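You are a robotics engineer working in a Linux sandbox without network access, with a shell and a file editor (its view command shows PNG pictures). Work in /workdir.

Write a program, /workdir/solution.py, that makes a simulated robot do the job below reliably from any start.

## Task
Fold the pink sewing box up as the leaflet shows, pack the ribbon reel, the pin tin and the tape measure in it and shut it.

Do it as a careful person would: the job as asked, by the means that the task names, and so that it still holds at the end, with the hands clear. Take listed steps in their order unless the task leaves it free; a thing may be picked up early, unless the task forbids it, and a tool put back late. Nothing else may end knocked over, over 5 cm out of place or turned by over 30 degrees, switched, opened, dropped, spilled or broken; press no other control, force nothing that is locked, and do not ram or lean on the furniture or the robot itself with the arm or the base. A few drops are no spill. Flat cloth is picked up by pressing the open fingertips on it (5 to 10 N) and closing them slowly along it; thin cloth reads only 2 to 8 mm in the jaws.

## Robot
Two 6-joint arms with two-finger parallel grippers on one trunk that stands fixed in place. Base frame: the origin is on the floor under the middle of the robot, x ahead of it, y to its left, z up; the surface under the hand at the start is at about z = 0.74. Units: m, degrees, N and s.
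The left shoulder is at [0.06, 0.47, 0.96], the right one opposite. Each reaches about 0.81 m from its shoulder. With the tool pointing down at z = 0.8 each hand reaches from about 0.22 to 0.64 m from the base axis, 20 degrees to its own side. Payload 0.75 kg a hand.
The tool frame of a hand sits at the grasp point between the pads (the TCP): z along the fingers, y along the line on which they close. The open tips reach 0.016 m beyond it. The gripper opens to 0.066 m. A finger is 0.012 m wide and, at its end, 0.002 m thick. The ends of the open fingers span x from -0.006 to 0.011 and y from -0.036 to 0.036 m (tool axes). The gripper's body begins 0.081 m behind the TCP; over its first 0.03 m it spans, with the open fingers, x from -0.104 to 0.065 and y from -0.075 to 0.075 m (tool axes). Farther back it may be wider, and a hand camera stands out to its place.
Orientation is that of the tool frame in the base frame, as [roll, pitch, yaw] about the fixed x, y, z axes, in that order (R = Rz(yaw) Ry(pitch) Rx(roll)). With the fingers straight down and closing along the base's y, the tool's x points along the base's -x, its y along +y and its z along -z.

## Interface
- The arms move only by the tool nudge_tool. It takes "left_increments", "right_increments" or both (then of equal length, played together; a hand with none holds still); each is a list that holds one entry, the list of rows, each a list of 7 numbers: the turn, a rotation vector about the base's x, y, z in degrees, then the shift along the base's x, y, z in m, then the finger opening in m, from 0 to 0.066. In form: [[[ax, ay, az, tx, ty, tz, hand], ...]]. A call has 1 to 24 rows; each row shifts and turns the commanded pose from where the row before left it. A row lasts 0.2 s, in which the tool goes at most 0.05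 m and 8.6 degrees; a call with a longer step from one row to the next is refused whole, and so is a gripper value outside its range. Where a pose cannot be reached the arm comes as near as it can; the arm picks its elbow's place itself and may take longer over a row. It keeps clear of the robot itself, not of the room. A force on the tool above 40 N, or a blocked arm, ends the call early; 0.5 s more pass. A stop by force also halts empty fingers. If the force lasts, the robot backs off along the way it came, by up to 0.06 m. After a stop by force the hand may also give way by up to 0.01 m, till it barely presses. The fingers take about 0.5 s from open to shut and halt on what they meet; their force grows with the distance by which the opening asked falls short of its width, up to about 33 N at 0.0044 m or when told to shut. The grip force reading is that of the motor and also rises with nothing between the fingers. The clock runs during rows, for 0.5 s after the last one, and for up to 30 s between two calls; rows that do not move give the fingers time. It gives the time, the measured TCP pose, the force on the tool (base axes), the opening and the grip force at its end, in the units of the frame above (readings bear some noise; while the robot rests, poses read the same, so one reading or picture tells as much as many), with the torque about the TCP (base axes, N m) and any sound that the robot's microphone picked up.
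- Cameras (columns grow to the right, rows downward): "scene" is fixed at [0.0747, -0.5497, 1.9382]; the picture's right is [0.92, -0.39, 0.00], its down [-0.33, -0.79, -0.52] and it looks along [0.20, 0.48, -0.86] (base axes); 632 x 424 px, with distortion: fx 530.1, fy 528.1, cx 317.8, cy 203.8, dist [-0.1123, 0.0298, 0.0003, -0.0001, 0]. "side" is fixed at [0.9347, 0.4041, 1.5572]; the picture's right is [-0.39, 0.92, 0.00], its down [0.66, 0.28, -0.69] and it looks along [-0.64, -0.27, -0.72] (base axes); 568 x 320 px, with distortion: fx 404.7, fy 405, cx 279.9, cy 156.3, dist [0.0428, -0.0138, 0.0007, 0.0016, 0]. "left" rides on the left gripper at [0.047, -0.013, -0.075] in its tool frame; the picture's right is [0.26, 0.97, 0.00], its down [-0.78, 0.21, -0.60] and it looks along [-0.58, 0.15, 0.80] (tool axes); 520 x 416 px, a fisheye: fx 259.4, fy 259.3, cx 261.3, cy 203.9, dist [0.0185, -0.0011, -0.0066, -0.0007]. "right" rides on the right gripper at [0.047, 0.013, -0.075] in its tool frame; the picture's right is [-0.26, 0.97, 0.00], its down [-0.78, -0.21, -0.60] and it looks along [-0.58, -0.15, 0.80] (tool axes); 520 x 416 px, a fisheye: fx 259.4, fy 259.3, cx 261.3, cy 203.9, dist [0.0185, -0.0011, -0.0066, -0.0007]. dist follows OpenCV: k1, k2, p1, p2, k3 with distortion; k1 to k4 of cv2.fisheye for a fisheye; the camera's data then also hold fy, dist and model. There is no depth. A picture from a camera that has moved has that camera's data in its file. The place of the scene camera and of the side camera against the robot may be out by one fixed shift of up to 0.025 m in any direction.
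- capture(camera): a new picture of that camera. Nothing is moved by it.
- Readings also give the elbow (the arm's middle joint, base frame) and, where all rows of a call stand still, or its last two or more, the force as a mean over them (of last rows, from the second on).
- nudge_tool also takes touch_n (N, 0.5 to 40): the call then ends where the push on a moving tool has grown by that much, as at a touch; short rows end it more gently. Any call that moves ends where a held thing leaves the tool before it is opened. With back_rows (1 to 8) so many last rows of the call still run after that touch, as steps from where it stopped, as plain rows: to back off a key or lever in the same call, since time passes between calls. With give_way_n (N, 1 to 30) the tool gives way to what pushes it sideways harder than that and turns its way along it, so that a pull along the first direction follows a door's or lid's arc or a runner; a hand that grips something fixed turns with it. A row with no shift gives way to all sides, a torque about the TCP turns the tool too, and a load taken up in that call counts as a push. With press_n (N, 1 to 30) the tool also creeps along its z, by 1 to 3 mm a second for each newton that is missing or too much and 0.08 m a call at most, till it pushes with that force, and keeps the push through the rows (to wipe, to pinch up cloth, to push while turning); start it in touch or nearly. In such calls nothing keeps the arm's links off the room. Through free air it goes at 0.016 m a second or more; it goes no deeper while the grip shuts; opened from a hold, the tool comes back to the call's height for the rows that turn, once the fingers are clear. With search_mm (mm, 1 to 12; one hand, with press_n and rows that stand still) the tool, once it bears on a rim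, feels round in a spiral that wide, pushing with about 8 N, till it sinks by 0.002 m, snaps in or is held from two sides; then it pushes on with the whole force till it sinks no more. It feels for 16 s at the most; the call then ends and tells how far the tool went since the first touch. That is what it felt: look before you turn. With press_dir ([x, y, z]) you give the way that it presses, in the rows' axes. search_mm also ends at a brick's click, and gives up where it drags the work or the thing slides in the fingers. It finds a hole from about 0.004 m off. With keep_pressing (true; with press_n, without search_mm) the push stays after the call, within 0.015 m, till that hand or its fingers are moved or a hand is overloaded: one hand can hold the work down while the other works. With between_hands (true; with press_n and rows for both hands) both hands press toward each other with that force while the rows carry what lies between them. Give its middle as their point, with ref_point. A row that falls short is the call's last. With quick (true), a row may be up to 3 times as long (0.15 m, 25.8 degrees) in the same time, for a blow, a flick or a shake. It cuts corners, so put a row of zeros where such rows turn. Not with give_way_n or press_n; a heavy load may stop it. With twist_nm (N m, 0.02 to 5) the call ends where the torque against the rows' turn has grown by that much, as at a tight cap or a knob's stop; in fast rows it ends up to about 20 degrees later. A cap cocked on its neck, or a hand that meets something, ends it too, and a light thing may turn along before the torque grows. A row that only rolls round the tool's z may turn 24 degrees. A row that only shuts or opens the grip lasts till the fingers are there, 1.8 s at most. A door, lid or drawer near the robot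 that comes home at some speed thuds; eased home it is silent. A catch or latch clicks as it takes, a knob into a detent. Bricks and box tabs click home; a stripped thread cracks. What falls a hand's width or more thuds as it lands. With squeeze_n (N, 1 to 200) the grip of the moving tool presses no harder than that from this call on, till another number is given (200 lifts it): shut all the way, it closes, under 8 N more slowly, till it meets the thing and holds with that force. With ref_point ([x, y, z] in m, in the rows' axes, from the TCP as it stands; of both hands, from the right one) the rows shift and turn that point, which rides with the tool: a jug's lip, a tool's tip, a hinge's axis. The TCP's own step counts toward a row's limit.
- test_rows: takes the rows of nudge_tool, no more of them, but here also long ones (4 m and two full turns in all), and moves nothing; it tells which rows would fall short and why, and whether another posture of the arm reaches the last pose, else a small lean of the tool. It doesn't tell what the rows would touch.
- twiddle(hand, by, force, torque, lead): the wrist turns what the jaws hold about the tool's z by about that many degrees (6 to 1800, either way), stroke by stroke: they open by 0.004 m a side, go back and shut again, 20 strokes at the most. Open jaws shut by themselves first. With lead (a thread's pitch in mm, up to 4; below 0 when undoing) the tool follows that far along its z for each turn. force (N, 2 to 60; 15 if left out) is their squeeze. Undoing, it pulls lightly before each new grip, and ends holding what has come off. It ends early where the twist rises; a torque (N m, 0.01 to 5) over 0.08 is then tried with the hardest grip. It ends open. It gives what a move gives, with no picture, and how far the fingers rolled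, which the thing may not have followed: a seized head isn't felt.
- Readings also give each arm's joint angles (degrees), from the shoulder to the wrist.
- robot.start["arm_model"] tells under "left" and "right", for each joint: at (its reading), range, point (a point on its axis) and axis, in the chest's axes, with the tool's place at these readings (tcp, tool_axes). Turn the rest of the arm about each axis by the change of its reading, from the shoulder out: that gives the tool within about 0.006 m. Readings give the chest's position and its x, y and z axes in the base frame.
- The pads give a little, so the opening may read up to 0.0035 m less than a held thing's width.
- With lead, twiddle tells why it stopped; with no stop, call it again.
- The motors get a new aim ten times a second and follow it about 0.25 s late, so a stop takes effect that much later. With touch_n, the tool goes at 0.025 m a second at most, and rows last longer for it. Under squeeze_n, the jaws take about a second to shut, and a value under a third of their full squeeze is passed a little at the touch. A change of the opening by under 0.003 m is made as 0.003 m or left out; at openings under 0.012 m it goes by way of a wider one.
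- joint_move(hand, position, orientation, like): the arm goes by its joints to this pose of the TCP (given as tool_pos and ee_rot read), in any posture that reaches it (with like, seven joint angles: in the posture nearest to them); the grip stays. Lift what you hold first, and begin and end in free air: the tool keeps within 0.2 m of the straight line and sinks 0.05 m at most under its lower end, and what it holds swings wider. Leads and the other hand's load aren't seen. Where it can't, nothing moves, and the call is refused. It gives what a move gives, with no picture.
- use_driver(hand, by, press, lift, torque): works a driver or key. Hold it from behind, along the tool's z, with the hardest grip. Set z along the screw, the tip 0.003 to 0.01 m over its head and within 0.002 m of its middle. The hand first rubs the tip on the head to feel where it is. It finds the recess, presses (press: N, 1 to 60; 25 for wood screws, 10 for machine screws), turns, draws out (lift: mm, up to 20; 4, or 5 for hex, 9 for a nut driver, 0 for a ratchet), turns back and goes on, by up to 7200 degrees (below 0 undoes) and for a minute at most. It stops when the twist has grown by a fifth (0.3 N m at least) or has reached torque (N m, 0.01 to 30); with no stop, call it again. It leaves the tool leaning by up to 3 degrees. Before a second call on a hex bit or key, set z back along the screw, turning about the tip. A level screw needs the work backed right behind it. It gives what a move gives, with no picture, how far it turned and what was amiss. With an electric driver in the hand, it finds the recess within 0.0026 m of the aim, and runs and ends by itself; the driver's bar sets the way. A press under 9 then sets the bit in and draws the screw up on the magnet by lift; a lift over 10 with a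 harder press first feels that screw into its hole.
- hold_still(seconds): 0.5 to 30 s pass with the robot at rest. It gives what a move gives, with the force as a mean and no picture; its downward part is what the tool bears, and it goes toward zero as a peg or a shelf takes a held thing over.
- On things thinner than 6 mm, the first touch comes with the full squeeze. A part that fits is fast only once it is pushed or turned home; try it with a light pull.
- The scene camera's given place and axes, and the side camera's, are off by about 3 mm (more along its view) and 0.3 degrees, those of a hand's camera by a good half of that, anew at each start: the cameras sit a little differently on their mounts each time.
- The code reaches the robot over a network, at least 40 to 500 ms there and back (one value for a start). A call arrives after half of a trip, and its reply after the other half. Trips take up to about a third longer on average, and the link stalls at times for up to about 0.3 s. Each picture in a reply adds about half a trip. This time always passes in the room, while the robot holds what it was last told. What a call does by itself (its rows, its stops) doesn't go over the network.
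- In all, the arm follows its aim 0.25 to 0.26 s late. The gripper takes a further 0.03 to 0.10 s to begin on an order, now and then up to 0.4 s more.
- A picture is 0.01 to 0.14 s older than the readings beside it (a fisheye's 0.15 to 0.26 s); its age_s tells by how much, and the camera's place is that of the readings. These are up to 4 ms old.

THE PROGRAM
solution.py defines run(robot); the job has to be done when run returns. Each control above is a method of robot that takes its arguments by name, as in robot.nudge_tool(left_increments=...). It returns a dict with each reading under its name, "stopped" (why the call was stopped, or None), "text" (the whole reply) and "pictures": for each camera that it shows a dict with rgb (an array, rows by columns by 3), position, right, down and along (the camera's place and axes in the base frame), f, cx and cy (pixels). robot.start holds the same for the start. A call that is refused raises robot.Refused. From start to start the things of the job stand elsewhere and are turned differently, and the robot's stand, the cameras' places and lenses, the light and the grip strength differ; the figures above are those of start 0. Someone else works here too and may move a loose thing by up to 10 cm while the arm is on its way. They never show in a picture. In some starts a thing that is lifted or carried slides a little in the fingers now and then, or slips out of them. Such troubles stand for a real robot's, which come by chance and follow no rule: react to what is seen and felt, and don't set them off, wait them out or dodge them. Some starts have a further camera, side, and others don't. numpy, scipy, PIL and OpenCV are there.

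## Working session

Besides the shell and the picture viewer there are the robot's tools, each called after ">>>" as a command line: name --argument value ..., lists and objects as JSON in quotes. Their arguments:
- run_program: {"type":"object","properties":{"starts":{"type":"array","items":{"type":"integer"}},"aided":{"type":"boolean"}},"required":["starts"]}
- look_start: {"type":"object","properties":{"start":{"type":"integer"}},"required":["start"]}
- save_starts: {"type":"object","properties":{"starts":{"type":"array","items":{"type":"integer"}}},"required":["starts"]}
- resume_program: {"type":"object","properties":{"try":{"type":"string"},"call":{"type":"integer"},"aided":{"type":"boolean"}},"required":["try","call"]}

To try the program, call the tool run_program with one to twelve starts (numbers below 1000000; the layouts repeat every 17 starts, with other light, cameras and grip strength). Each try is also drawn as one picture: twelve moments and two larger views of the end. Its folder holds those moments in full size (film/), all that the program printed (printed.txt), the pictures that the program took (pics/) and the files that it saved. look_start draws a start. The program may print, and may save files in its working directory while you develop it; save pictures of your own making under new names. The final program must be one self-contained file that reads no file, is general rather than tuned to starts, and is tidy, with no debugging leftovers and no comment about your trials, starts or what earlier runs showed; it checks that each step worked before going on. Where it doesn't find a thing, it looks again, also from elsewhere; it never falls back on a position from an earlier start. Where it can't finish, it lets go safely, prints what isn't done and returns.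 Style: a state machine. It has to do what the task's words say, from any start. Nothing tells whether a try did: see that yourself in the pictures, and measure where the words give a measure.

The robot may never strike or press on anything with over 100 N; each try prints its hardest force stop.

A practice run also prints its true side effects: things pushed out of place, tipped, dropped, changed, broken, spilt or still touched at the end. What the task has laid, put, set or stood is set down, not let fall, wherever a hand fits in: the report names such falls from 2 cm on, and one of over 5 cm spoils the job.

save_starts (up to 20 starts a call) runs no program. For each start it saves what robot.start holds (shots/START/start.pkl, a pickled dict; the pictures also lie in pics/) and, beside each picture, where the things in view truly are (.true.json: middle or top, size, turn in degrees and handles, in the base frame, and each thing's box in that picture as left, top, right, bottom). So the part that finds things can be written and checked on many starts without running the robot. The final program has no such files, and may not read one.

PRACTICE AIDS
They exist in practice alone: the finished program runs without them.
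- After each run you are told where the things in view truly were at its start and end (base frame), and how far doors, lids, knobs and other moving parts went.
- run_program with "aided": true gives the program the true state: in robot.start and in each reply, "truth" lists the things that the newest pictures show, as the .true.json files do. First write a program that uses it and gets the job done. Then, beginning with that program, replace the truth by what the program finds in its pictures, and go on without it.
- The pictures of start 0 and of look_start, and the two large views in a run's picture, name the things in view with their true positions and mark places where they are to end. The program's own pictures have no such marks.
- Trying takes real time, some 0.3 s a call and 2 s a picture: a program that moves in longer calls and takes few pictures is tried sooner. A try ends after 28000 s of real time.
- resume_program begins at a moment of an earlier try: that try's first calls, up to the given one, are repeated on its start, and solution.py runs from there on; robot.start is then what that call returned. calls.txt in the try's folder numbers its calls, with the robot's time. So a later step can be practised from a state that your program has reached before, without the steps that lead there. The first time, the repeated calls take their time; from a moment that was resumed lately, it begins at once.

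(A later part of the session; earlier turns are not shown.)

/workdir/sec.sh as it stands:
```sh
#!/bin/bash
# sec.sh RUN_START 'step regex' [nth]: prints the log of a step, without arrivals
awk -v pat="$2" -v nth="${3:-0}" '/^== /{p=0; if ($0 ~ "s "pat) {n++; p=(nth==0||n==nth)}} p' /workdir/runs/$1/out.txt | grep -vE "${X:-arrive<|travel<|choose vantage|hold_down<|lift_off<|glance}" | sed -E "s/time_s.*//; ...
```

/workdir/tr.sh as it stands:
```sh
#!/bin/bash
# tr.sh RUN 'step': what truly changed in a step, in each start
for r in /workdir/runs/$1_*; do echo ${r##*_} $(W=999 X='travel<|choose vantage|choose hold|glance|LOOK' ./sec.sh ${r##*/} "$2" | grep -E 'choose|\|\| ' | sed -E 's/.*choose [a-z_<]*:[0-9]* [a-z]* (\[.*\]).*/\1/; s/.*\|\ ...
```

```bash
cd /workdir; cat src/d_job.py
```

```text
# ---------------------------------------------------------------- the steps

EDGE_HAND = {FAR: 'left', NEAR: 'right'}
YAW_LEEWAY = 4.5
EAR_GOAL = {'back ear': 85, 'front ear': 74}
# Where each notion goes in the box, and the azimuth toward which the hand then leans.
BERTHS = {'ribbon reel': (43, -20, 195), 'pin tin': (-34, -25, 185), 'tape measure': (-10, 38, 235)}
CLOSED_FINGERS = np.array([(x * (6 + 21 * min(z / 57, 1)), y * (2 + 24 * min(z / 57, 1)), -z)
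                           for z in range(0, 60, 2) for x in (-1, 1) for y in (-1, 0, 1)])


class Job(Bench):
    """Each state of the machine is a method. Card springs back, so creases are folded well past their goal."""

    def __init__(self, robot):
        super().__init__(robot)
        self.tries, self.done = Counter(), set()
        self.goal = self.settled = self.carried = None

    def calibrate(self):
        """Finds the flat blank and looks at it from several poses with both hands."""
        cameras = self.cameras = Cameras(self.rig)
        match, self.box = find_box([cameras.view(name) for name in cameras.fixed], Box((0.42, 0.15, 0)), 0.24, 50)
        ahead = np.clip(self.box.place[0], 0.38, 0.44) - 0.4
        tour = {'left': [(0.36, 0.30, 0.24, 5, 120, -10), (0.36, 0.24, 0.16, 35, 110, 0),
                         (0.36, 0.18, 0.18, 25, 150, 50), (0.38, 0.28, 0.18, 20, 90, 170)],
                'right': [(0.36, -0.10, 0.22, 20, -120, 0), (0.36, -0.06, 0.14, 35, -115, -55),
                          (0.36, -0.16, 0.16, 35, -100, 30), (0.33, -0.20, 0.26, 10, -130, -10)]}
        aside = np.clip(self.box.place[1] - 0.13, 0, 0.1)
        for number, stops in enumerate(zip(*tour.values())):
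            self.rig.move({hand: [dict(p=np.array([x + ahead, y + aside, TABLE + z]), R=WORLD.leaning(*lean), gap=OPEN)]
                           for hand, (x, y, z, *lean) in zip(tour, stops)}, step=0.04, turn=8, still=2)
            if number == 0:
                match, self.box = find_box([cameras.view(name) for name in (*HANDS, *cameras.fixed)], self.box, 0.15, 30)
                if match < 0.4:
                    raise Fault('the flat box was not found')
            for hand in HANDS:
                self.box = cameras.sight(hand, self.box)
        if not cameras.agree():
            raise Fault('the views of the flat box do not agree')
        self.homes['box'] = self.box.place
        self.park(*HANDS)
        cameras.settle_fixed(self.box)

    def seek(self, names, middle, reach):
        """Looks for things round a place with the right hand, from other places too if it must."""
        missing = list(names)
        for aside, azimuth in (((0, 0), 200), ((0.08, 0.05), 240), ((-0.06, -0.06), 160), ((0, 0.15), 240)):
            target = np.array([*np.clip(middle[:2] + aside, (0.3, -0.45), (0.56, 0.12)), TABLE])
            self.travel({'right': self.vantage('right', target, azimuth - self.box.place[2], 0.33)})
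            view = self.cameras.view('right')
            found = {name: find_thing(name, view, middle, reach) for name in missing}
            self.places.update({name: place for name, place in found.items() if place is not None})
            missing = [name for name in missing if found[name] is None]
            if not missing:
                return
        raise Fault(f'not found: {", ".join(missing)}')

    def survey(self):
        """Finds the notions and the tray that they lie on."""
        self.seek(NOTIONS, np.array([0.43, -0.25]), 0.26)
        self.seek(['tray'], np.mean([self.places[name] for name in NOTIONS], axis=0), 0.06)
        self.homes['tray'] = self.places['tray']

    def station(self, step, *details):
        """Where both arms can work on the box in a step, and how many mm it needs free in front of its middle.

        The box keeps to the stretch of table where it was found.
        """
        x = self.homes['box'][0]
        if step in ('crease', 'side'):
            nearer, further = (0.04, 0.015) if details == (FAR,) else (0, 0.06)
            return np.array([np.clip(0.375, x - nearer, x + further), 0.125, 10]), 212
        if step in ('ears', 'square', 'front', 'knee') and ('wrap',) not in self.done:
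            return np.array([np.clip(0.385, x - 0.1, max(x + 0.012, 0.36)), 0.135, 3]), 228
        return np.array([np.clip(0.395, x - 0.08, x + 0.035), 0.05, 15]), 160

    def crowding(self, place, front, tray):
        """How far the box would have to give way to the tray."""
        points = footprint('tray', tray)
        for shift in np.arange(0, 0.25, 0.005):
            u, v, _ = np.abs(Box(place + [0, shift, 0]).local(points)).T
            if not ((u < 100) & (v < front) | (u < 155) & (v < front - 55)).any():
                break
        return np.array([0, shift, 0])

    def drag(self):
        """Drags the tray to its goal under the open fingertips of the right hand."""
        riding = ['tray'] + [name for name in NOTIONS if name not in self.packed]
        self.seek(riding, self.places['tray'], 0.15)
        tray, change = Box(self.places['tray']), (self.goal - self.places['tray']) * [1, 1, 0]

        def pose(v, tilt, turn):
            return tip_at(tray.at(0, v, TRAY_FLOOR / MM), tray.leaning(tilt, tray.toward('right') + turn),
                          0, 6 * (tilt > 0), gap=OPEN)

        options = [(0.05 * abs(v) + 0.1 * tilt + 0.01 * abs(turn), v, tilt, turn)
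                   for v in (0, -42, 42, -85, 85) for tilt in (0, 10, 20, 30) for turn in range(-90, 91, 15)]
        way = pose(*self.room('right', skip=['tray']).choose(
            options, lambda *option: [pose(*option), shifted(pose(*option), change + 0.04 * UP)]))
        self.arrive('right', shifted(way, 0.03 * UP))
        self.tow('right', [way, shifted(way, change)])
        self.seek(riding, tray.place + change, 0.15)

    def clear(self):
        """Pushes the shut box off the place where the tray belongs."""
        way = (self.goal - self.box.place)[1] / MM + 8

        def pose(tilt, v):
            return tip_at(self.box.at(0, v - 98, 22), self.box.leaning(tilt, -90), 0, -6, gap=OPEN)

        tilt, = self.room('right', skip=[*PANELS.keys() - {'base'}, *NOTIONS]).choose(
            [(0.1 * tilt, tilt) for tilt in range(28, 53, 4)], lambda tilt: [pose(tilt, -15), pose(tilt, way)])
        self.arrive('right', pose(tilt, -15))
        self.move('right', pose(tilt, way), pose(tilt, way - 20), step=0.008)
        self.box = self.box.moved([*self.box.at(0, way, 0)[:2], self.box.place[2]])
        self.places = {'tray': self.places['tray']}
        self.look()

    def slide(self):
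        """Drags the box to its goal under the open fingertips of the left hand."""
        box, change = self.box, self.goal - self.box.place
        end, lag = box.moved(self.goal), np.clip(0.6 * change[2], -7, 7)  # the box turns less than the fingers
        spots = [(0, 0)] + [spot for spot in ((0, -60), (30, 200), (30, 290))
                            if abs(change[2]) > YAW_LEEWAY and min(box.at(*spot, 0)[0], end.at(*spot, 0)[0]) > 0.27]

        def pose(spot, tilt, turn, part):
            there = box.moved(box.place + part * change)
            lean = bearing(*(SHOULDER['left'] - box.at(*spot, 0))[:2]) - box.place[2] + turn + part * lag
            return tip_at(there.at(*spot, CARD), there.leaning(tilt, lean), 0, 6 * (tilt > 0), gap=0.06)

        options = [(20 - 100 * length(end.at(*spot, 0) - box.at(*spot, 0)) + 0.1 * tilt + 0.04 * abs(turn), spot, tilt, turn)
                   for spot in spots for tilt in range(0, 46, 5) for turn in range(-60, 61, 15)]
        stance = self.room('left', skip=PANELS.keys() - {'base'}).choose(
            options, lambda *stance: [pose(*stance, part) for part in (0, 1)])
        self.park('right')
        self.arrive('left', shifted(pose(*stance, 0), 0.014 * UP))
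        self.glance('left')
        self.tow('left', [pose(*stance, part) for part in np.linspace(0, 1, 5)])
        self.box = end
        self.look()

    def side_edge(self, k, track):
        self.park(EDGE_HAND[k])
        return Edge(self, EDGE_HAND[k], [(141 * k, v * k) for v in (20, 40, 60)], 90 - 90 * k, 16, track,
                    [(name, k) for name in ('side', 'front ear', 'back ear')])

    def crease(self, k):
        """Lifts edge k while the opposite side is held down. That side then stands a little off the table."""
        width = 232.5
        edge = self.side_edge(k, [(10, 0), (-28, 110)])
        self.hold_down(OTHER[edge.hand], [(-110 * k, edge.stance[0][1])], 0.008, edge.poses, 20)
        edge.land()
        edge.bear_on(8)
        edge.move(*[edge.arc(width, angle, width, 8, step=0.005) for angle in (3, 7, 12)],
                  *[edge.arc(width, angle, width, 8, step=0.008) for angle in (16, 20, 24, 28)], dict(rows=8))
        edge.move(*[edge.arc(width, angle, width, 4, step=0.015) for angle in (22, 15, 8)],
                  edge.at(10, 28, force=SLACK), edge.at(10, 110), brace=0)
        self.lift_off(OTHER[edge.hand])
        self.look({('side', -k): 8})

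    def side(self, k):
        """Slips a fingertip under a side and folds it over."""
        width, begin = SIDE_HEIGHT, self.box.angles['side', k]
        edge = self.side_edge(k, [(10, 0), (-45, 38), (-84, 18), (-23, 120)])
        spots = [(-k * u, -k * v) for u, v in ((0, 50), (25, 50), (10, 70), (25, 70), (45, 70))]
        self.hold_down(OTHER[edge.hand], spots, 0.03, edge.poses, 20, [{('side', k): angle} for angle in (90, 120, 150)])
        if begin < 45:
            edge.land()
            edge.move(edge.at(10, 0, force=-2 * UP), edge.at(-5, 0, step=0.003, force=-3 * edge.outward - UP), brace=3.5)
            edge.move(*[edge.arc(width, *stop, step=0.005) for stop in ((15, 43, 6, 2), (30, 41, 5, 3), (45, 38, 3, 3))])
        else:
            self.arrive(edge.hand, edge.arc(width, begin - 25, 45, 0))
        edge.move(*[edge.arc(width, angle, 36, inward, 4, step=0.007)
                    for angle, inward in ((60, 2), (75, 1), (90, 0), (110, 0), (125, 0), (135, 0))], brace=2)
        for angle in range(141, 160, 3):
            s, z = edge.now()
            if bearing(s + width, z - CARD / 2) > 140 + 0.12 * edge.stance[2]:
                break
            edge.move(edge.arc(width, angle, 38, 0, 6, step=0.004), dict(rows=2))
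        self.rig.wait(7)
        edge.move(*[edge.arc(width, angle, 38, 0, step=0.012) for angle in (140, 125, 100, 75, 60)],
                  edge.at(-23, 70), edge.at(-23, 110), brace=0)
        self.lift_off(OTHER[edge.hand])
        self.box = self.box.folded({('front ear', k): -8, ('back ear', k): -8})
        self.look({('side', k): 84})

    def on_ear(self, ear, angle, gap, *lean):
        """Waypoint with the outer fingertip, or both if they are closed, on the back of an ear that stands at the angle."""
        k, end, side = ear[1], np.sign(PANELS[ear][2][1]), PANELS[ear][0]
        box = self.box.folded({side: self.box.angles[side] - 3 * (angle > 90), ear: angle})
        tool, axes = box.leaning(*lean), box.frame(ear)[1]
        outer = gap / 2 / MM * np.sign(k * tool[:, 1] @ box.axes[:, 0])
        height = np.interp(angle, [50, 90], [20, 30]) if gap else 30
        fingers = CLOSED_FINGERS[outer * CLOSED_FINGERS[:, 1] >= 0] @ tool.T @ axes
        depth = fingers[(k * fingers[:, 0] < 47 - height) & (end * fingers[:, 1] < 17), 2].max()
        return tip_at(box.on(ear, (91.5 + height) * k, 133.2 * end, -depth), tool, outer, gap=gap)

    def ear_stances(self, ear, hand):
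        """Gaps and attitudes, with their costs. A flat back ear digs into the back wall unless it is pushed low down."""
        if hand == 'left' and self.box.angles[ear] < 40:
            return [(0.1 * tilt + max(10 - tilt * cos(abs(turn) + 20), 0), 0.06, tilt, 90 - 70 * ear[1] + turn, side - turn)
                    for tilt in range(0, 25, 4) for turn in range(-120, 121, 20) for side in (90, -90)]
        return [(0.1 * abs(tilt - 12) + 0.02 * abs(turn) + 0.01 * abs(roll), 0, tilt, self.box.toward(hand) + turn, roll)
                for tilt in range(0, 51, 5) for turn in range(-60, 61, 15) for roll in (0, 45, -45)]

    def ears(self, kind):
        """Sweeps the two ears at one end of the box inward."""
        hand, end = ('left', 1) if kind == 'back ear' else ('right', -1)
        furthest = (153 if hand == 'left' else 142) + 4 * (self.tries['ears', kind] > 1)
        ears = [ear for ear in both(kind) if self.box.angles[ear] < EAR_GOAL[kind]]
        behind = {ear: self.box.angles[ear] - (20 if self.box.angles[ear] > 40 else 25) for ear in ears}
        stances, poses = {}, []
        self.park(hand)
        for ear in ears:
            def sweep(*stance):
                return [self.on_ear(ear, angle, *stance) for angle in (behind[ear], 60, furthest)]

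            stances[ear] = self.room(hand, skip=[ear, PANELS[ear][0]]).choose(self.ear_stances(ear, hand), sweep)
            poses += sweep(*stances[ear])
        held = OTHER[hand] in self.busy
        if not held:
            spots = [(u, -end * v) for u, v in ((0, 45), (0, 60), (20, 45), (-20, 45), (0, 30), (-20, 75))]
            self.hold_down(OTHER[hand], spots, 0.04, poses, 18, [dict.fromkeys(ears, angle) for angle in (90, 120, 150)])
        for ear, stance in stances.items():
            begin = self.box.angles[ear]
            self.arrive(hand, self.on_ear(ear, behind[ear], *stance))
            self.move(hand, *[self.on_ear(ear, angle, *stance) for angle in np.linspace(begin, furthest, 11)], step=0.012)
            self.rig.wait(6)
            back = [self.on_ear(ear, angle, *stance) for angle in np.linspace(furthest, 55, 5)]
            self.move(hand, *back, raised(back[-1], CLEAR))
        if not held:
            self.lift_off(OTHER[hand])
        self.look(dict.fromkeys(ears, 88))

    def square(self, k):
        """Pinches a side that leans out and sets it upright."""
        side = ('side', k)
        begin = self.box.angles[side]

        def pose(v, tilt, flip, angle, back=0, **more):
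            return self.box.folded({side: angle}).pinch(side, 116 * k, v, -90 - k * (90 - tilt), flip, back, **more)

        options = [(0.1 * abs(tilt - 15) + 0.02 * abs(v), v, tilt, flip)
                   for v in (0, -30, 30) for tilt in range(0, 36, 5) for flip in (1, -1)]
        grip = self.room('left', skip=[side]).choose(options, lambda *grip: [pose(*grip, a, gap=0.035) for a in (begin, 96)])
        self.arrive('left', pose(*grip, begin, 40, gap=0.035))
        self.move('left', pose(*grip, begin), step=0.012)
        self.grip_card('left')
        self.move('left', pose(*grip, 96, force=-4 * UP, rows=3), still=3)
        self.move('left', pose(*grip, 88, force=SLACK), dict(gap=0.035, rows=3), pose(*grip, 88, 40))
        self.look({side: 86})

    def front(self):
        """Creases the front wall, slips a finger under its edge and lifts it upright."""
        width = 104
        self.park('right')
        edge = Edge(self, 'right', [(0, -200.5), (-15, -200.5)], -90, 24, [(10, 0), (-20, 60), (-118, 88)],
< truncated lines 259-452 >
...ve('left', pose(*grip, 98, 0.5), pose(*grip, 72, 0), dict(gap=0.02, rows=3), pose(*grip, 72, 0, 35), turn=8)
        self.look({'flap': 70, 'back': angles['back']})

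    def plan_carry(self, name):
        """The grasp of a notion, the place in the box that it goes to, and the hand's pose there."""
        place, width = self.places[name], NOTIONS[name]
        inside = np.abs(self.box.local(np.array([*place[:2], TABLE]))).max() < 90
        on_tray = np.linalg.norm(footprint('tray', self.places['tray'])[:, :2] - place[:2], axis=1).min() < 0.01
        floor = CARD * MM if inside else TRAY_FLOOR * on_tray
        height = (5 + 0.7 * self.touch['right']) * MM
        others = cKDTree(np.reshape([point[:2] for other in self.packed
                                     for point in footprint(other, self.places[other])], (-1, 2)))
        toward = bearing(*(SHOULDER['right'][:2] - place[:2]))
        round_one = len(THINGS[name][2]) == 1
        leans = toward + np.arange(-90, 91, 30) if round_one else place[2] + np.array([0, 180])

        def grasp(lean, tilt):
            return dict(p=np.array([*place[:2], TABLE + floor + height]), R=WORLD.leaning(tilt, lean), gap=OPEN)

        def drop(u, v, lean, tilt):
            return dict(p=self.box.at(u, v, CARD) + height * UP, R=self.box.leaning(tilt, lean), gap=width + 0.01)

        def berth(u, v, lean):
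            return np.array([*self.box.at(u, v, 0)[:2], self.box.place[2] + lean])

        def fits(*spot):
            """Whether it lies clear there of the other notions and of the way of the wings and the flap."""
            points = footprint(name, berth(*spot))
            u, v, _ = self.box.local(points).T
            return np.abs(u).max() < 78 and -60 < v.min() and v.max() < 82 and others.query(points[:, :2])[0].min() > 0.004

        def poses(lean, tilt, *spot):
            return [shifted(way, rise * UP) for way in (drop(*spot, tilt), grasp(lean, tilt)) for rise in (0, 0.065)]

        spots = [(5 * (owner != name) + 0.15 * np.hypot(du, dv) + 0.04 * abs(turn), u + du, v + dv, facing + turn)
                 for owner, (u, v, facing) in BERTHS.items()
                 for du in (0, -6, 6) for dv in (0, -6, 8) for turn in range(-45, 31, 15)]
        options = [(cost + 0.1 * abs(tilt - 12) + 1 - cos(lean - toward), lean, tilt, *spot)
                   for cost, *spot in spots if fits(*spot) for tilt in range(0, 37, 4) for lean in leans]
        lean, tilt, *spot = self.room('right', skip=[name, 'tray']).choose(options, poses, 7)
        return grasp(lean, tilt), berth(*spot), drop(*spot, tilt)

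    def pack(self, name):
        """Takes a notion and sets it down in the box."""
        width = NOTIONS[name]
        if 'right' in self.busy:
            self.let_go('right')
        self.park('left')
        self.seek([name], self.places[name], 0.14 if self.tries['pack', name] == 1 else 0.4)
        for _ in range(4):
            self.arrive('right', shifted(self.plan_carry(name)[0], 0.06 * UP))
            before, seen = self.places[name], find_thing(name, self.cameras.view('right'), self.places[name], 0.12)
            if seen is None:
                raise Fault(f'the {name} is not where it was')
            self.places[name] = seen
            if length(seen[:2] - before[:2]) < 0.012:
                break
        grasp, berth, drop = self.plan_carry(name)
        self.go('right', shifted(grasp, 0.025 * UP), step=0.015)
        self.move('right', grasp, step=0.006, still=1)
        if self.arms['right'].error()[2] > 0.007:
            raise Fault(f'the fingers did not get down beside the {name}')
        self.move('right', dict(gap=0), still=2, squeeze_n=22)

        def check_grip():
            if not -0.008 < self.rig.opening('right') - width < 0.008:
                raise Fault(f'the {name} is not in the hand')

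        check_grip()
        self.carried = grasp = dict(grasp, gap=0)
        drop = dict(drop, gap=0)
        self.move('right', shifted(grasp, 0.012 * UP, step=0.006), shifted(grasp, 0.035 * UP), step=0.012, laden=True)
        check_grip()
        arm, path = self.arms['right'], []
        postures = np.linspace(*[arm.solve(way['p'] + 0.05 * UP, way['R']) for way in (grasp, drop)], 16)
        for q, place in zip(postures, np.linspace(grasp['p'], drop['p'], 16)):
            place[2] = drop['p'][2] + np.interp(np.abs(self.box.local(place)).max(), [165, 215], [0.066, 0.036])
            path.append(dict(p=place, R=arm.pose(q)[1]))
        self.move('right', *path, laden=True)
        self.carried = drop
        self.go('right', shifted(drop, 0.012 * UP), step=0.015, laden=True)
        self.move('right', shifted(drop, -0.002 * UP, force=-2 * UP), step=0.004, still=2, laden=True)
        check_grip()
        self.move('right', dict(gap=width + 0.01, force=SLACK), still=2, squeeze_n=200)
        self.carried, self.places[name] = None, berth
        self.lift_off('right')
        seen = find_thing(name, self.cameras.view('right'), berth, 0.03)
        if seen is not None:
            self.places[name] = seen
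        if seen is None or length(seen[:2] - berth[:2]) > 0.02:
            raise Fault(f'the {name} is not in its place')
        self.packed.append(name)

    def athwart(self, out, tilt):
        """Attitude that closes along v, the wrist leaning out toward the lid's side and tilted toward the robot."""
        return about(-self.box.axes[:, 0], out) @ self.box.leaning(tilt, 180)

    def shut(self):
        """The left hand pushes the lid over while the right one bears on the front wall."""
        if 'right' in self.busy:
            self.let_go('right')
        self.look()
        spring, ajar = self.box.angles['lid'], 66
        begin = self.box.angles['back'] + spring

        def push(u, out, tilt, angle, **more):
            back = min(angle - spring, 90)
            box = self.box.folded({'back': back, 'lid': angle - back})
            if angle < 113 - out:
                point = box.on('lid', u, 329, 0) - 0.025 * box.axes @ [0, sin(out - 23), cos(out - 23)]
            else:
                point = box.on('lid', u, np.interp(angle, [100, 150], [304, 246]), 0)
            return tip_at(point + 0.002 * box.axes[:, 1], self.athwart(out, tilt), 0, 6 * (tilt > 0), gap=0, **more)

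        def pushes(*stance):
            return [push(*stance, angle) for angle in (begin - 8, max(begin, 90), max(begin, 120), 90 + ajar)]

        def stop(u, out, tilt):
            point = self.box.at(u, -92.5, 53 + self.touch['right'])
            return tip_at(point, self.athwart(-out, tilt), 0, 6 * (tilt > 0), gap=0)

        options = [(0.2 * abs(out - 42) + 0.05 * abs(tilt - 15) + 0.03 * u, u, out, tilt)
                   for u in (0, 20, 40) for out in (36, 42, 48) for tilt in range(0, 41, 5)]
        stance = self.room('left', skip=LID).choose(options, pushes)
        options = [(0.2 * abs(out - 48) + 0.03 * abs(tilt - 10) - 0.03 * u, u, out, tilt)
                   for u in (0, -20) for out in (44, 48, 52) for tilt in range(0, 41, 5)]
        way = stop(*self.room('right', pushes(*stance)[2:], FRONT + both('front ear')).choose(
            options, lambda *option: [stop(*option)]))
        behind = self.box.axes[:, 1]
        self.arrive('left', shifted(push(*stance, begin - 3), 0.03 * behind))
        self.arrive('right', shifted(way, 0.012 * UP))
        self.move('right', dict(way, step=0.004), dict(force=-14 * UP, rows=2), still=1)
        self.move('left', *[push(*stance, angle) for angle in np.linspace(begin - 3, 90 + ajar, 24)], step=0.015, still=1)
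        if length(self.arms['left'].error()) > 0.01:
            raise Fault('the wings did not go in')
        self.box = self.box.folded({'back': 90, 'lid': ajar})
        self.tuck(stance[2])
        self.box = self.box.folded({'lid': 90, 'flap': 90})
        self.look({'lid': 90})

    def tuck(self, left_tilt):
        """The right hand takes the lid's front corner between its fingers, bends the flap in and presses it home."""
        box, behind, lift = self.box, self.box.axes[:, 1], self.touch['right'] * MM * UP
        ajar = box.angles['lid']

        def on_lid(lid):
            return box.folded({'lid': lid}).on('lid', 0, 307, -0.5) + lift

        def on_flap(lid, flap):
            return box.folded({'lid': lid, 'flap': flap}).on('flap', 0, 354, 0) + lift

        def wide(tilt, lid, **more):
            tool = self.athwart(-16, tilt)
            return tip_at(on_lid(lid), tool, OPEN / 2 / MM * np.sign(tool[:, 1] @ behind), 6 * (tilt > 0), gap=OPEN, **more)

        def span(tilt, upper, lower, **more):
            tool = self.athwart(-bearing((upper - lower) @ behind, upper[2] - lower[2]), tilt)
            return tip_at((upper + lower) / 2, tool, 0, 6 * (tilt > 0), gap=length(upper - lower), **more)

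        def backstop(v, z):
            return tip_at(box.at(0, v, z), self.athwart(22, left_tilt), 0, 6 * (left_tilt > 0))

        tilt, = self.room('right', [self.arms['left'].waypoint()], LID).choose(
            [(0.05 * tilt, tilt) for tilt in range(0, 51, 5)],
            lambda tilt: [shifted(wide(tilt, ajar - 8), -0.05 * behind), wide(tilt, ajar - 8), wide(tilt, ajar + 4)])
        here, ready = self.arms['right'].waypoint(), wide(tilt, ajar - 5)
        self.move('right', dict(force=SLACK, rows=2), shifted(here, -0.05 * here['R'][:, 2]),
                  shifted(ready, 0.02 * UP - 0.05 * behind), shifted(ready, 0.01 * UP), ready,
                  wide(tilt, ajar + 4, step=0.008), still=1)
        self.go('left', shifted(self.arms['left'].waypoint(), 0.025 * UP), backstop(130, 80), backstop(125, 32),
                dict(backstop(101, 32), step=0.008))
        bends = [span(tilt, on_lid(ajar + 4), on_flap(ajar + 4, flap), force=newtons * behind)
                 for flap, newtons in ((box.angles['flap'], 0), (88, 2), (108, 4))]
        self.rig.move({'right': bends, 'left': [dict(force=-4 * behind, rows=8)]}, step=0.005, turn=4, still=1)
        self.move('right', *[span(tilt, on_lid(lid), on_flap(lid, 108)) for lid in (74, 78, 82.5)], step=0.006, still=1)
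        outside = box.at(0, -108, 56) + lift
        self.rig.move({'right': [span(tilt, on_lid(83), outside, force=SLACK, rows=3),
                                 span(tilt, on_lid(90), outside, force=-6 * UP, step=0.004), dict(force=-12 * UP, rows=2)],
                       'left': [dict(force=SLACK, rows=3)]}, still=15)
        self.move('left', backstop(125, 40))
        self.lift_off('right')

    def recover(self):
        """Sets down what is carried, takes both hands off the work and looks at it afresh."""
        carried, self.carried, self.settled = self.carried, None, None
        if carried and self.rig.opening('right') > 0.01:
            self.move('right', *self.route('right', carried)[:2], dict(carried, step=0.008))
        for hand in HANDS:
            self.let_go(hand)
        if ('calibrate',) in self.done:
            self.look()


# ---------------------------------------------------------------- the state machine

MOST_TRIES = {'slide': 14, 'recover': 12, 'pack': 6}


def next_step(job):
    """The first step of the leaflet that is still to do, judged by what was last seen; None when all are done."""
    def wanting(state, angle, needed, wished):
        """Whether a crease falls short: of what is needed, or after one try of what is wished."""
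        return angle < needed or angle < wished and job.tries[state] < 2

    for state in (('calibrate',), ('survey',)):
        if state not in job.done:
            return state
    angles = job.box.angles
    if ('wrap',) not in job.done:
        for k in (NEAR, FAR):
            if ('crease', k) not in job.done:
                return 'crease', k
        for k in (FAR, NEAR):
            if angles['front ear', k] < 50 and angles['back ear', k] < 50 and wanting(('side', k), angles['side', k], 70, 78):
                return 'side', k
        for kind, goal in EAR_GOAL.items():
            if angles['front'] < 15 and wanting(('ears', kind), min(angles[ear] for ear in both(kind)), 65, goal):
                return 'ears', kind
        for k in (FAR, NEAR):
            if angles['front'] < 15 and angles['side', k] < 82 and not job.tries['square', k]:
                return 'square', k
        if angles['top'] + angles['inner'] < 35:
            return ('knee',) if angles['front'] > 28 else ('front',)
        return ('wrap',)
    if angles['back'] + angles['lid'] < 28:
        if wanting(('ears', 'back ear'), min(angles[ear] for ear in both('back ear')), 78, EAR_GOAL['back ear']):
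            return 'ears', 'back ear'
        return ('back',)
    if angles['back'] + angles['lid'] < 80:
        for k in (FAR, NEAR):
            if angles['flap'] < 30 and wanting(('wing', k), angles['wing', k], 70, 80):
                return 'wing', k
        if angles['flap'] < 45:
            return ('flap',)
    for name in NOTIONS:
        if name not in job.packed:
            return 'pack', name
    return ('shut',) if angles['back'] + angles['lid'] < 175 else None


def next_state(job):
    """The next step, or first a move of the tray or the box that makes room for it; last, the tray goes back."""
    state = next_step(job)
    if ('survey',) not in job.done:
        return state
    tray, home = job.places['tray'], job.homes['tray']
    if state is None:
        if length((tray - home)[:2]) < 0.02 or ('drag',) not in job.done:
            return None
        shift = job.crowding(job.box.place, 102, home)
        job.goal = job.box.place + shift if shift.any() else home
        return ('clear',) if shift.any() else ('drag',)
    if ('wrap',) in job.done:
        return state
    shift = np.max([job.crowding(*job.station(step), tray) for step in ('side', 'front', 'wrap')], axis=0)
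    if shift[1] > 0.032:
        job.goal = tray - shift + [0, 0.01, 0]
        return ('drag',)
    place, front = job.station(*state)
    job.goal = place + job.crowding(place, front, tray)
    miss = job.goal - job.box.place
    leeway = 1.6 if np.array_equal(job.goal, job.settled) else 1
    if length(miss[:2]) > 0.014 * leeway or abs(miss[2]) > YAW_LEEWAY * leeway:
        job.settled = None
        return ('slide',)
    job.settled = job.goal
    return state


def run(robot):
    job = Job(robot)
    state, stuck = next_state(job), None
    while state is not None:
        job.tries[state] += 1
        if job.tries[state] > MOST_TRIES.get(state[0], 4):
            state, stuck = ('recover',), next_state(job) or state
        step, *details = state
        try:
            getattr(job, step)(*details)
            job.done.add(state)
            state = next_state(job)
        except Fault as fault:
            print(f'{step}: {fault}')
            state = ('recover',)
        if stuck:
            print('Not finished. This step and those after it are not done:', *stuck)
            return
    print('The box is folded, packed and shut.')
```

```bash
cd /workdir; sed -n 252,456p src/d_job.py
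```

```text
        self.look({side: 86})

    def front(self):
        """Creases the front wall, slips a finger under its edge and lifts it upright."""
        width = 104
        self.park('right')
        edge = Edge(self, 'right', [(0, -200.5), (-15, -200.5)], -90, 24, [(10, 0), (-20, 60), (-118, 88)],
                    FRONT + both('front ear'))
        self.hold_down('left', [(0, 20), (0, 40), (0, 60)], 0.04, edge.poses, 20)
        edge.land()
        if self.box.angles['front'] < 6:
            edge.bear_on(10)
            edge.move(*[edge.arc(width, angle, width, inward, step=0.004)
                        for angle, inward in ((5, 10), (10, 9), (14, 7), (20, 6), (26, 6), (31, 6))], dict(rows=6))
            edge.move(*[edge.arc(width, angle, width, 3, step=0.012) for angle in (24, 17, 12)],
                      edge.at(14, 18, force=SLACK), edge.at(12, 0, force=-2 * UP, step=0.005), brace=2)
        edge.move(edge.at(-3, 0, step=0.003, force=-3 * edge.outward - UP))
        edge.move(*[edge.ramp(width, *stop, step=0.005) for stop in ((12, 7, 4), (22, 10, 4), (35, 14, 3))],
                  *[edge.ramp(width, *stop, step=0.01) for stop in ((50, 16, 2), (70, 16, 1), (95, 16, 0))], dict(rows=10))
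        edge.move(*[edge.ramp(width, angle, 16, 0, step=0.02) for angle in (75, 55, 35)],
                  edge.at(0, 60, force=SLACK), brace=0)
        self.lift_off('left')
        self.look({'front': 46, 'top': 7})

    def knee(self):
        """Pinches the inner wall and bends it over. Bearing down on the raised wall puts the bend in the outer crease."""
        behind, spot = self.box.axes[:, 1], self.box.local(self.box.on('inner', 0, -185))
        low = np.degrees(np.arcsin(np.clip((spot[2] - 40) / 49.2, 0.3, 0.9)))

        def bent(front, slope):
            inner = min((slope - front) / 2, 17)
            return self.box.folded({'front': front, 'top': slope - front - inner, 'inner': inner})

        def pose(u, tilt, flip, front, slope, push, lift, back=0, **more):
            way = bent(front, slope).pinch('inner', u, -185, 90 - tilt, flip, back, **more)
            return shifted(way, (push * behind + lift * UP) * MM)

        # The slopes of the front wall and of the inner wall, and how many mm the hand is behind and above its place.
        astride = (low, 90, spot[1] - self.box.local(bent(low, 90).on('inner', 0, -185))[1] + 4, 0)
        rise = [(low, 90, 3, 0), (62, 98, 3, 5), (76, 114, 3, 5), (82, 124, 3, 5)]
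        fall = [(78, 126, 3, 2), (60, 127, 3, 2), (40, 127, 6, 2), (12, 126, 9, 2)]
        options = [(0.25 * tilt + 0.2 * abs(u - 0.3 * tilt), u, tilt, flip)
                   for u in (-10, 0, 10) for tilt in range(0, 41, 5) for flip in (1, -1)]
        grip = self.room('left', skip=FRONT).choose(options, lambda *grip: [
            pose(*grip, *astride, gap=0.06), *[pose(*grip, *stop, gap=0) for stop in rise + fall]])
        self.arrive('left', pose(*grip, *astride, 25, gap=0.06))
        self.move('left', pose(*grip, *astride), pose(*grip, *rise[0]), step=0.01)
        self.grip_card('left')
        self.move('left', *[pose(*grip, *stop) for stop in rise], step=0.008, turn=4, still=1)
        for stop, newtons in zip(fall, (6, 6, 3, 3)):
            self.move('left', pose(*grip, *stop, force=2 * behind - newtons * UP, rows=3), step=0.008, turn=4)
        self.move('left', dict(rows=12), pose(*grip, 16, 110, 9, 0, force=SLACK), pose(*grip, 28, 90, 9, 0),
                  dict(gap=0.04, rows=3), pose(*grip, 28, 90, 9, 0, 30))
        self.box = self.box.moved([*self.box.at(0, 9, 0)[:2], self.box.place[2]]).folded({'inner': 6})
        self.look({'front': 28, 'top': 55})

    def wrap(self):
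        """Folds the front wall over the ears between the open fingers, and presses the tabs into their slots."""
        def pose(flattest, tilt, u, angle, height, out, gap, **more):
            spot = self.box.local(self.box.folded({'front': angle}).on('front', u, -96.5 - height, 0))
            way = self.on_front_wall(tilt, *spot, min(out, flattest), gap=gap * MM, **more)
            across = way['R'][:, 1]
            return shifted(way, gap / 2 * MM * across * np.sign(across @ self.box.axes[:, 1]))

        # The front wall's angle, the outer fingertip's way up it, the hand's lean and the gap.
        astride = [(15, 72, 55, 44), (22, 50, 55, 44), (35, 41, 55, 44)]
        upright = [(55, 39, 55, 44), (72, 39, 55, 46), (86, 39, 52, 56)]
        over = [(86, 39, 38, 46), (86, 39, 15, 37), (86, 37, 2, 34), (87, 30, 2, 32)]
        down = [(89, 20, 2, 30), (90, 7, 2, 30)]

        def poses(*stance):
            return [pose(*stance, *stop) for stop in astride + upright + over + down]

        options = [(0.3 * (55 - flattest) + 0.1 * abs(tilt - 15) + 0.05 * abs(u), flattest, tilt, u)
                   for flattest in (55, 51, 47) for tilt in range(0, 41, 5) for u in (0, -20)]
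        stance = self.room('right', skip=FRONT + both('front ear')).choose(options, poses)
        self.hold_down('left', [(0, 55), (0, 70), (20, 70), (0, 82)], 0.03, poses(*stance), 12)
        first, inward = pose(*stance, *astride[0]), self.box.axes[:, 1]
        self.arrive('right', shifted(first, -0.02 * first['R'][:, 2]))
        for part, force in ((astride, SLACK), (upright, 3 * inward), (over, inward - 6 * UP), (down, inward - 6 * UP)):
            self.move('right', *[pose(*stance, *stop, force=force) for stop in part], step=0.007, turn=4, still=2)
            if part is over and self.arms['right'].error()[2] > 0.014:
                raise Fault('the inner wall did not turn over')
        self.clench(*stance[1:], pose(*stance, *down[-1], force=-3 * UP, step=0.004))
        self.press_tabs(*stance[1:])
        self.lift_off('left')
        self.box = self.box.folded(dict.fromkeys(FRONT + both('side') + both('front ear'), 90))
        self.look()

    def clench(self, tilt, u, low):
        """Squeezes the inner wall against the front wall at its foot."""
        for attempt in range(5):
            if attempt:
                self.move('right', dict(gap=0.03, rows=2), low, still=1)
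            for newtons in (4, 7, 10):
                if self.tips('right', 0, 6)[2] - self.touch['right'] > 11:
                    self.move('right', dict(afresh=True, force=-newtons * UP), still=2)
            z = self.tips('right', 0, 6)[2] - self.touch['right']
            self.move('right', self.on_front_wall(tilt, u, -90, z, 2, gap=0.012, rows=3, force=SLACK), dict(gap=0), still=4)
            if 0.006 < self.rig.opening('right') < 0.0098:
                return
            if self.rig.opening('right') > 0.0135:
                self.move('right', self.on_front_wall(tilt, u, -91, z, 9), turn=2, still=3)
        raise Fault('the inner wall did not come home')

    def press_tabs(self, tilt, u):
        """Slides a light pinch down the wall until the tabs click, and keeps hold of the wall."""
        spot = tilt, u, self.tips('right', 0, 6)[1]
        for squeeze in (12, 16, 9, 20):
            self.move('right', dict(gap=0.02, rows=2, force=SLACK), self.on_front_wall(*spot, 24), still=1, squeeze_n=200)
            self.grip_card('right')
            self.move('right', dict(gap=0, rows=3, force=-4 * UP), self.on_front_wall(*spot, 5, force=-16 * UP),
                      step=0.003, still=5, squeeze_n=squeeze)
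            self.ease('right')
            if self.rig.clicks:
                break
        else:
            raise Fault('the tabs did not click home')
        self.move('right', dict(gap=0.025, rows=2, force=SLACK), squeeze_n=200)
        self.go('right', self.on_front_wall(*spot, 18))
        self.busy.add('right')
        self.grip_card('right')
        self.move('right', dict(force=-8 * UP, rows=2))

    def back(self):
        """Tips the box so that a finger gets under the flap, and lifts lid and back wall upright."""
        width = 274
        self.steady()
        edge = Edge(self, 'left', [(0, 370.5), (25, 370.5), (50, 370.5)], 90, 36,
                    [(15, 22), (-26, 22), (-80, 195), (-280, 255)], LID)
        (place, tool), pivot = self.arms['right'].pose(), self.box.at(0, -98, 0)
        tip = about(self.box.axes[:, 0], 7.5)
        self.move('right', dict(p=pivot + tip @ (place - pivot), R=tip @ tool, force=-3 * UP), turn=3, still=1)
        self.arrive('left', edge.at(14, 22), CLEAR + 0.04)
        edge.move(edge.at(-26, 22, step=0.01))
        self.rig.move({'left': [edge.ramp(width, angle, 20, 2, rows=3) for angle in (18, 24, 30)],
                       'right': [dict(p=place, R=tool, rows=7, force=-8 * UP)]})
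        edge.move(*[edge.ramp(width, angle, 20, 1) for angle in np.linspace(40, 106, 8)], dict(rows=18))
        edge.move(*[edge.ramp(width, angle, 20, 0, step=0.035) for angle in (90, 75, 60, 45)],
                  edge.at(-55, 185, force=SLACK), edge.at(-70, 280))
        self.look({'back': 39, 'lid': 8})

    def wing(self, k):
        """Pinches a wing of the lid and twists it over, with a second grip if one cannot go all the way."""
        wing, slant, furthest = ('wing', k), 36, 151
        self.steady()
        angles = self.box.angles
        begin = angles[wing]

        def pose(turn, flip, angle, lift=0, back=0, **more):
            box = self.box.folded({wing: angle, 'back': angles['back'] + lift})
            return box.pinch(wing, 114 * k, 296, -90 - k * turn, flip, back, **more)

        def twist(turn, flip, lift, first, last, **more):
            """The lid is lifted meanwhile, so that the wrist need not pass through its straight posture."""
            return [pose(turn, flip, angle, lift * np.clip((angle - begin) / 20, 0, 1), **more)
                    for angle in np.linspace(first, last, int(abs(last - first) / 16) + 2)]

        def poses(turn, flip, lift):
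            return ([pose(turn, flip, begin, 0, back, gap=0.05) for back in (35, 0)]
                    + twist(turn, flip, lift, begin, 100, gap=0.01) + twist(slant, flip, lift, 55, furthest, gap=0.01))

        options = [(2 * (turn < slant) + 0.2 * (slant - turn) + 0.2 * abs(lift), turn, flip, lift)
                   for turn in range(0, slant + 1, 6) for flip in (1, -1) for lift in (0, 6, -6, 12, -12)]
        turn, flip, lift = self.room('left', skip=LID).choose(options, poses)
        self.arrive('left', pose(turn, flip, begin, 0, 35, gap=0.05))
        self.go('left', pose(turn, flip, begin), step=0.015)
        self.grip_card('left')
        if turn < slant:
            self.move('left', *twist(turn, flip, lift, begin, 100), turn=7)
            self.go('left', pose(turn, flip, 80, lift), pose(turn, flip, 55), dict(gap=0.022, rows=2), pose(slant, flip, 55))
            self.grip_card('left')
            begin = 55
        self.move('left', *twist(slant, flip, lift, begin, 130), *twist(slant, flip, lift, 140, furthest, rows=4), turn=7)
        self.rig.wait(5)
        self.move('left', *twist(slant, flip, lift, furthest, 100), pose(slant, flip, 88),
                  dict(gap=0.02, rows=3), pose(slant, flip, 88, 0, 40), turn=8)
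        self.look({wing: 86, 'flap': angles['flap'] - 5})

    def flap(self):
        """Pinches the flap and twists it over. It stays short of square, so that its spring holds the lid shut."""
        self.steady()
        angles, furthest = self.box.angles, 122

        def pose(flip, lowest, angle, part, back=0, **more):
            box = self.box.folded({'flap': angle, 'back': angles['back'] + part * (lowest - angles['back']),
                                   'lid': angles['lid'] + 3 * part})
            return box.pinch('flap', 0, 354, -90, flip, back, **more)

        def twist(*grip, **more):
            return [pose(*grip, angles['flap'] + part * (furthest - angles['flap']), part, **more)
                    for part in np.linspace(0, 1, 9)]

        options = [(0.1 * abs(lowest - 22) + (flip > 0), flip, lowest) for lowest in range(10, 40, 4) for flip in (1, -1)]
        grip = self.room('left', skip=LID).choose(
            options, lambda *grip: [pose(*grip, angles['flap'], 0, 35, gap=0.05)] + twist(*grip, gap=0.01)[::2])
        self.arrive('left', pose(*grip, angles['flap'], 0, 35, gap=0.05))
        self.go('left', twist(*grip)[0], step=0.015)
        self.grip_card('left')
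        self.move('left', *twist(*grip), dict(rows=15), turn=7)
        self.move('left', pose(*grip, 98, 0.5), pose(*grip, 72, 0), dict(gap=0.02, rows=3), pose(*grip, 72, 0, 35), turn=8)
        self.look({'flap': 70, 'back': angles['back']})

    def plan_carry(self, name):
        """The grasp of a notion, the place in the box that it goes to, and the hand's pose there."""
```

```bash
cd /workdir; ./tr.sh 044 'front|knee' | cut -c1-330; ./tr.sh 043 'front|knee' | cut -c1-330
```

```text
start35 [0 50 -108 45];[0 10 -123 0]; s+:79 f+:140; f+:83; s-:92 f-:146; s-:84 f-:88;[[0 -200] 24 12 -90]; fr:91 to:14 in:12 s+:84 f+:100 f-:99; fr:49 to:1 in:1 f+:83 f-:88;[10 35 -1]; box+[1 8 2] fr:38 to:15 in:33; box+[0 -7 -1] fr:85 to:10 in:26 f+:89; fr:82 to:14 in:31; fr:66 to:16 in:46 f+:85; fr:52 in:60 f+:83; box+[2 17 -1
start36 [0 50 -110 45];[0 10 -125 0]; s+:78 f+:139; f+:82; s-:92 f-:142; s-:86 f-:84;[[0 -200] 24 16 -90]; to:15;[[0 -200] 24 16 -90]; box+[2 0 0]; to:19 in:2; fr:24 to:30 in:7; fr:9 to:17 in:2; fr:91 to:31 in:8 s+:84 f+:92 f-:92; fr:48 to:17 in:2 f+:82 f-:84;[10 35 -1]; box+[-1 -6 1] fr:52 to:29 in:8; box+[-1 7 -1] tilt2 fr:83 
start37 [0 50 -108 45];[0 10 -123 0]; s+:78 f+:142; f+:84; s-:92 f-:146; s-:85 f-:86;[[0 -200] 24 16 -90]; box+[1 -2 0]; fr:91 to:13 in:10 f+:93 f-:93; fr:48 to:1 in:1 f+:84 f-:86;[-10 10 1]; box+[-1 21 0] fr:44 to:8 in:10; box+[3 -27 0] fr:91 to:14 in:14 s+:84 f+:91 f-:91; fr:84 to:24 in:18 f+:89; fr:64 to:48 f+:85 f-:86; fr:48
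start38 [0 50 -151 0];[0 10 -106 0]; s+:84; s+:78 f+:136; f+:80; s-:90 f-:143; s-:85 f-:84;[[0 -200] 24 12 -90]; fr:91 to:13 in:10 s+:83 f+:94 f-:96; fr:48 to:1 in:1 f+:81 f-:84;[-10 5 1]; box+[-1 13 1] fr:44 to:13 in:15; box+[3 -19 -1] fr:90 in:21 f+:90 f-:90; fr:85 to:18 in:24; fr:67 to:38 f+:85 f-:86; fr:47 to:60 f+:80; box+[
start39 [0 45 -106 45];[0 10 -121 0]; box+[0 -2 0]; f+:142; f+:84; box+[2 2 0] s-:92 f-:141; s-:86 f-:83;[[0 -200] 24 12 -90]; fr:91 to:12 in:10 s+:86 f+:90 f-:91; fr:49 to:1 in:1 f+:84 f-:83;[0 10 1]; box+[-7 20 1] fr:34 to:15 in:26; box+[8 -17 -2] fr:82 to:10 in:32 f+:88 f-:88; box+[-2 0 0] fr:78 to:12 in:37; fr:61 to:16 in:52
start40 [0 50 -107 45];[0 10 -122 0]; s+:80 f+:134; f+:79; s-:92 f-:142; s-:85 f-:84;[[0 -200] 24 12 -90]; box+[4 -2 0]; box+[-1 2 0] fr:91 to:12 in:9 s+:82 f+:92 f-:92; fr:48 to:2 in:1 f+:80 f-:84;[-10 10 1]; box+[-3 11 1] fr:40 to:15 in:20; box+[4 -15 -1] fr:89 to:12 f+:89 f-:89; fr:87 to:15 in:24; fr:68 to:31 in:29 f+:84 f-:8
start43 [0 45 -106 45];[0 10 -121 0]; f+:141; f+:83; s-:88 f-:144; s-:84 f-:85;[[0 -200] 24 12 -90]; fr:91 to:12 in:10 s+:85 f+:93 f-:92; fr:48 to:1 in:1 f+:83 f-:85; box+[0 2 0];[10 35 -1]; box+[-1 0 2] fr:40 to:20 in:28; box+[0 -3 -2] fr:85 to:15 in:23 f+:89 f-:89; box+[2 0 0] fr:81 to:19 in:27; fr:63 to:34 in:31 f+:85 f-:85; 
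start45 [0 45 -110 45];[0 10 -125 0]; s+:80 f+:133; f+:78; s-:89 f-:150; s-:81 f-:89;[[0 -200] 24 8 -90]; to:13;[[0 -200] 24 12 -90]; to:17; fr:26 to:27 in:6; fr:11 to:15 in:1; fr:91 to:29 in:7 s+:81 f+:93; fr:48 to:16 in:1 f+:80;[10 35 -1]; to:29 in:10; box+[-1 -2 0] fr:84 f+:88; to:34; fr:64 to:51 in:12 f+:83; fr:47 to:69 f+:7
start47 [0 35 -120 45];[0 10 -105 0]; f+:133; f+:78; s-:86 f-:140; s-:82 f-:82;[[0 -200] 24 8 -90]; box+[1 -2 0]; to:4; fr:91 to:17 in:8 s+:80 f+:92 f-:93; fr:48 to:8 in:1 f+:79 f-:82;[10 35 -1]; fr:45 to:24 in:20; box+[0 -2 1] fr:86 to:20 in:16 f+:89 f-:89; fr:82 to:25 in:19; fr:64 to:44 f+:83 f-:84; fr:46 to:63 f+:78; box+[1 1
start48 [0 50 -107 45];[0 15 -122 -45]; f+:-10; s+:80 f+:132; f+:78; s-:86 f-:154; s-:76 f-:90;[[0 -200] 24 16 -90]; box+[2 -2 0]; to:14;[[0 -200] 24 16 -90]; fr:25 to:27 in:7; fr:10 to:16 in:2; fr:91 to:28 in:7 s+:82 f+:93; fr:48 to:16 in:2 f+:80;[-10 10 1]; to:29 in:11; tilt2 fr:85 in:8 f+:89; box+[-2 3 0]; fr:66 to:47 in:13 f
start49 [0 50 -110 45];[0 10 -125 0]; s+:78 f+:141; f+:83; s-:92 f-:141; s-:85 f-:83;[[0 -200] 24 12 -90]; fr:20 to:14 in:13; fr:6 to:1 in:1; fr:91 to:13 in:10 s+:85 f+:92 f-:92; fr:49 to:1 in:1 f+:83 f-:83;[10 35 -1]; box+[-1 8 0] fr:37 to:15 in:34; box+[1 -9 -1] fr:84 to:10 in:28 f+:89 f-:89; fr:81 to:14 in:32; fr:64 to:16 in:
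start50 [0 50 -108 45];[0 15 -123 0]; s+:79 f+:136; f+:80; s-:90 f-:150; s-:79 f-:89;[[0 -200] 24 16 -90]; fr:91 to:13 in:10 s+:83 f+:93 f-:96; fr:48 to:1 in:1 f+:81 f-:89;[10 40 -1]; box+[-3 17 2] fr:36 to:14 in:24; box+[2 -10 -2] fr:81 to:10 in:31 f+:88; box+[2 -3 0] to:12 in:34; fr:64 to:14 in:50 f+:84; box+[-1 10 0] fr:39 in
start0 [0 40 -105 45];[0 10 -120 0]; f+:144; f+:85; box+[1 2 1] s-:92 f-:144; s-:83 f-:85;[[0 -200] 24 12 -90]; fr:7 to:11 in:11; fr:-0 to:0 in:0; to:11;[[0 -200] 24 12 -90]; to:14; fr:14 to:23 in:6; fr:1 to:13 in:1; fr:91 to:24 in:6 f+:91 f-:92; fr:48 to:14 in:1 f+:85 f-:85;[-10 5 1]; box+[0 3 1] to:29 in:12; box+[2 3 0] tilt2 
start10 [0 45 -107 45];[0 10 -122 0]; box+[2 -2 0]; s+:80 f+:138; f+:82; s-:90 f-:136; s-:85 f-:80;[[0 -200] 24 12 -90]; fr:6 to:12 in:12; fr:0 to:-0 in:0; box+[2 2 1] to:12;[[0 -200] 24 12 -90]; fr:2 to:16 in:3; fr:15 to:26 in:8; fr:3 to:14 in:3; fr:5 to:17; fr:91 to:28 in:9 s+:85 f+:92 s-:82 f-:93; fr:49 to:14 in:3 f+:82 f-:80
start11 [0 45 -124 45];[0 10 -124 0]; box+[0 -2 0]; f+:136; f+:80; s-:87 f-:150; s-:78 f-:88;[[0 -200] 24 12 -90]; box+[2 -1 -1]; fr:8 to:10 in:10; fr:0 to:-0 in:0;[[0 -200] 24 12 -90]; fr:8 to:10 in:9; fr:0 to:-0 in:0; box+[0 2 1];[[0 -200] 24 12 -90];[[0 -200] 24 16 -90]; box+[0 2 1]; fr:6 to:12 in:11; fr:0 to:-0 in:-0; to:12 
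start12 [0 40 -122 45];[0 10 -122 0]; f+:132; f+:78; s-:92 f-:148; s-:83 f-:88;[[0 -200] 24 16 -90]; fr:7 to:12 in:11; fr:0 to:-0 in:0; to:11; box+[-1 2 1];[[0 -200] 24 16 -90]; box+[1 -2 0]; fr:13 to:23 in:7; fr:1 to:13 in:2; fr:91 to:25 in:7 s+:80 f+:94 f-:96; fr:49 to:14 in:2 f+:79 f-:88; box+[-1 2 0];[0 10 1]; box+[1 -2 0] f
start6
start8 [0 45 -125 45];[0 10 -125 0]; s+:78 f+:137; f+:81; s-:86 f-:141; s-:83 f-:83;[[0 -200] 24 16 -90]; fr:6 to:11 in:10; fr:0 to:-0 in:0; box+[0 2 1] to:12;[[0 -200] 24 16 -90]; to:16 in:3; fr:14 to:26 in:8; fr:1 to:15 in:3; to:18; fr:91 to:28 in:9 s+:83 f+:93 f-:93; fr:49 to:15 in:3 f+:81 f-:83;[10 35 -1]; box+[0 -5 0] fr:53
```

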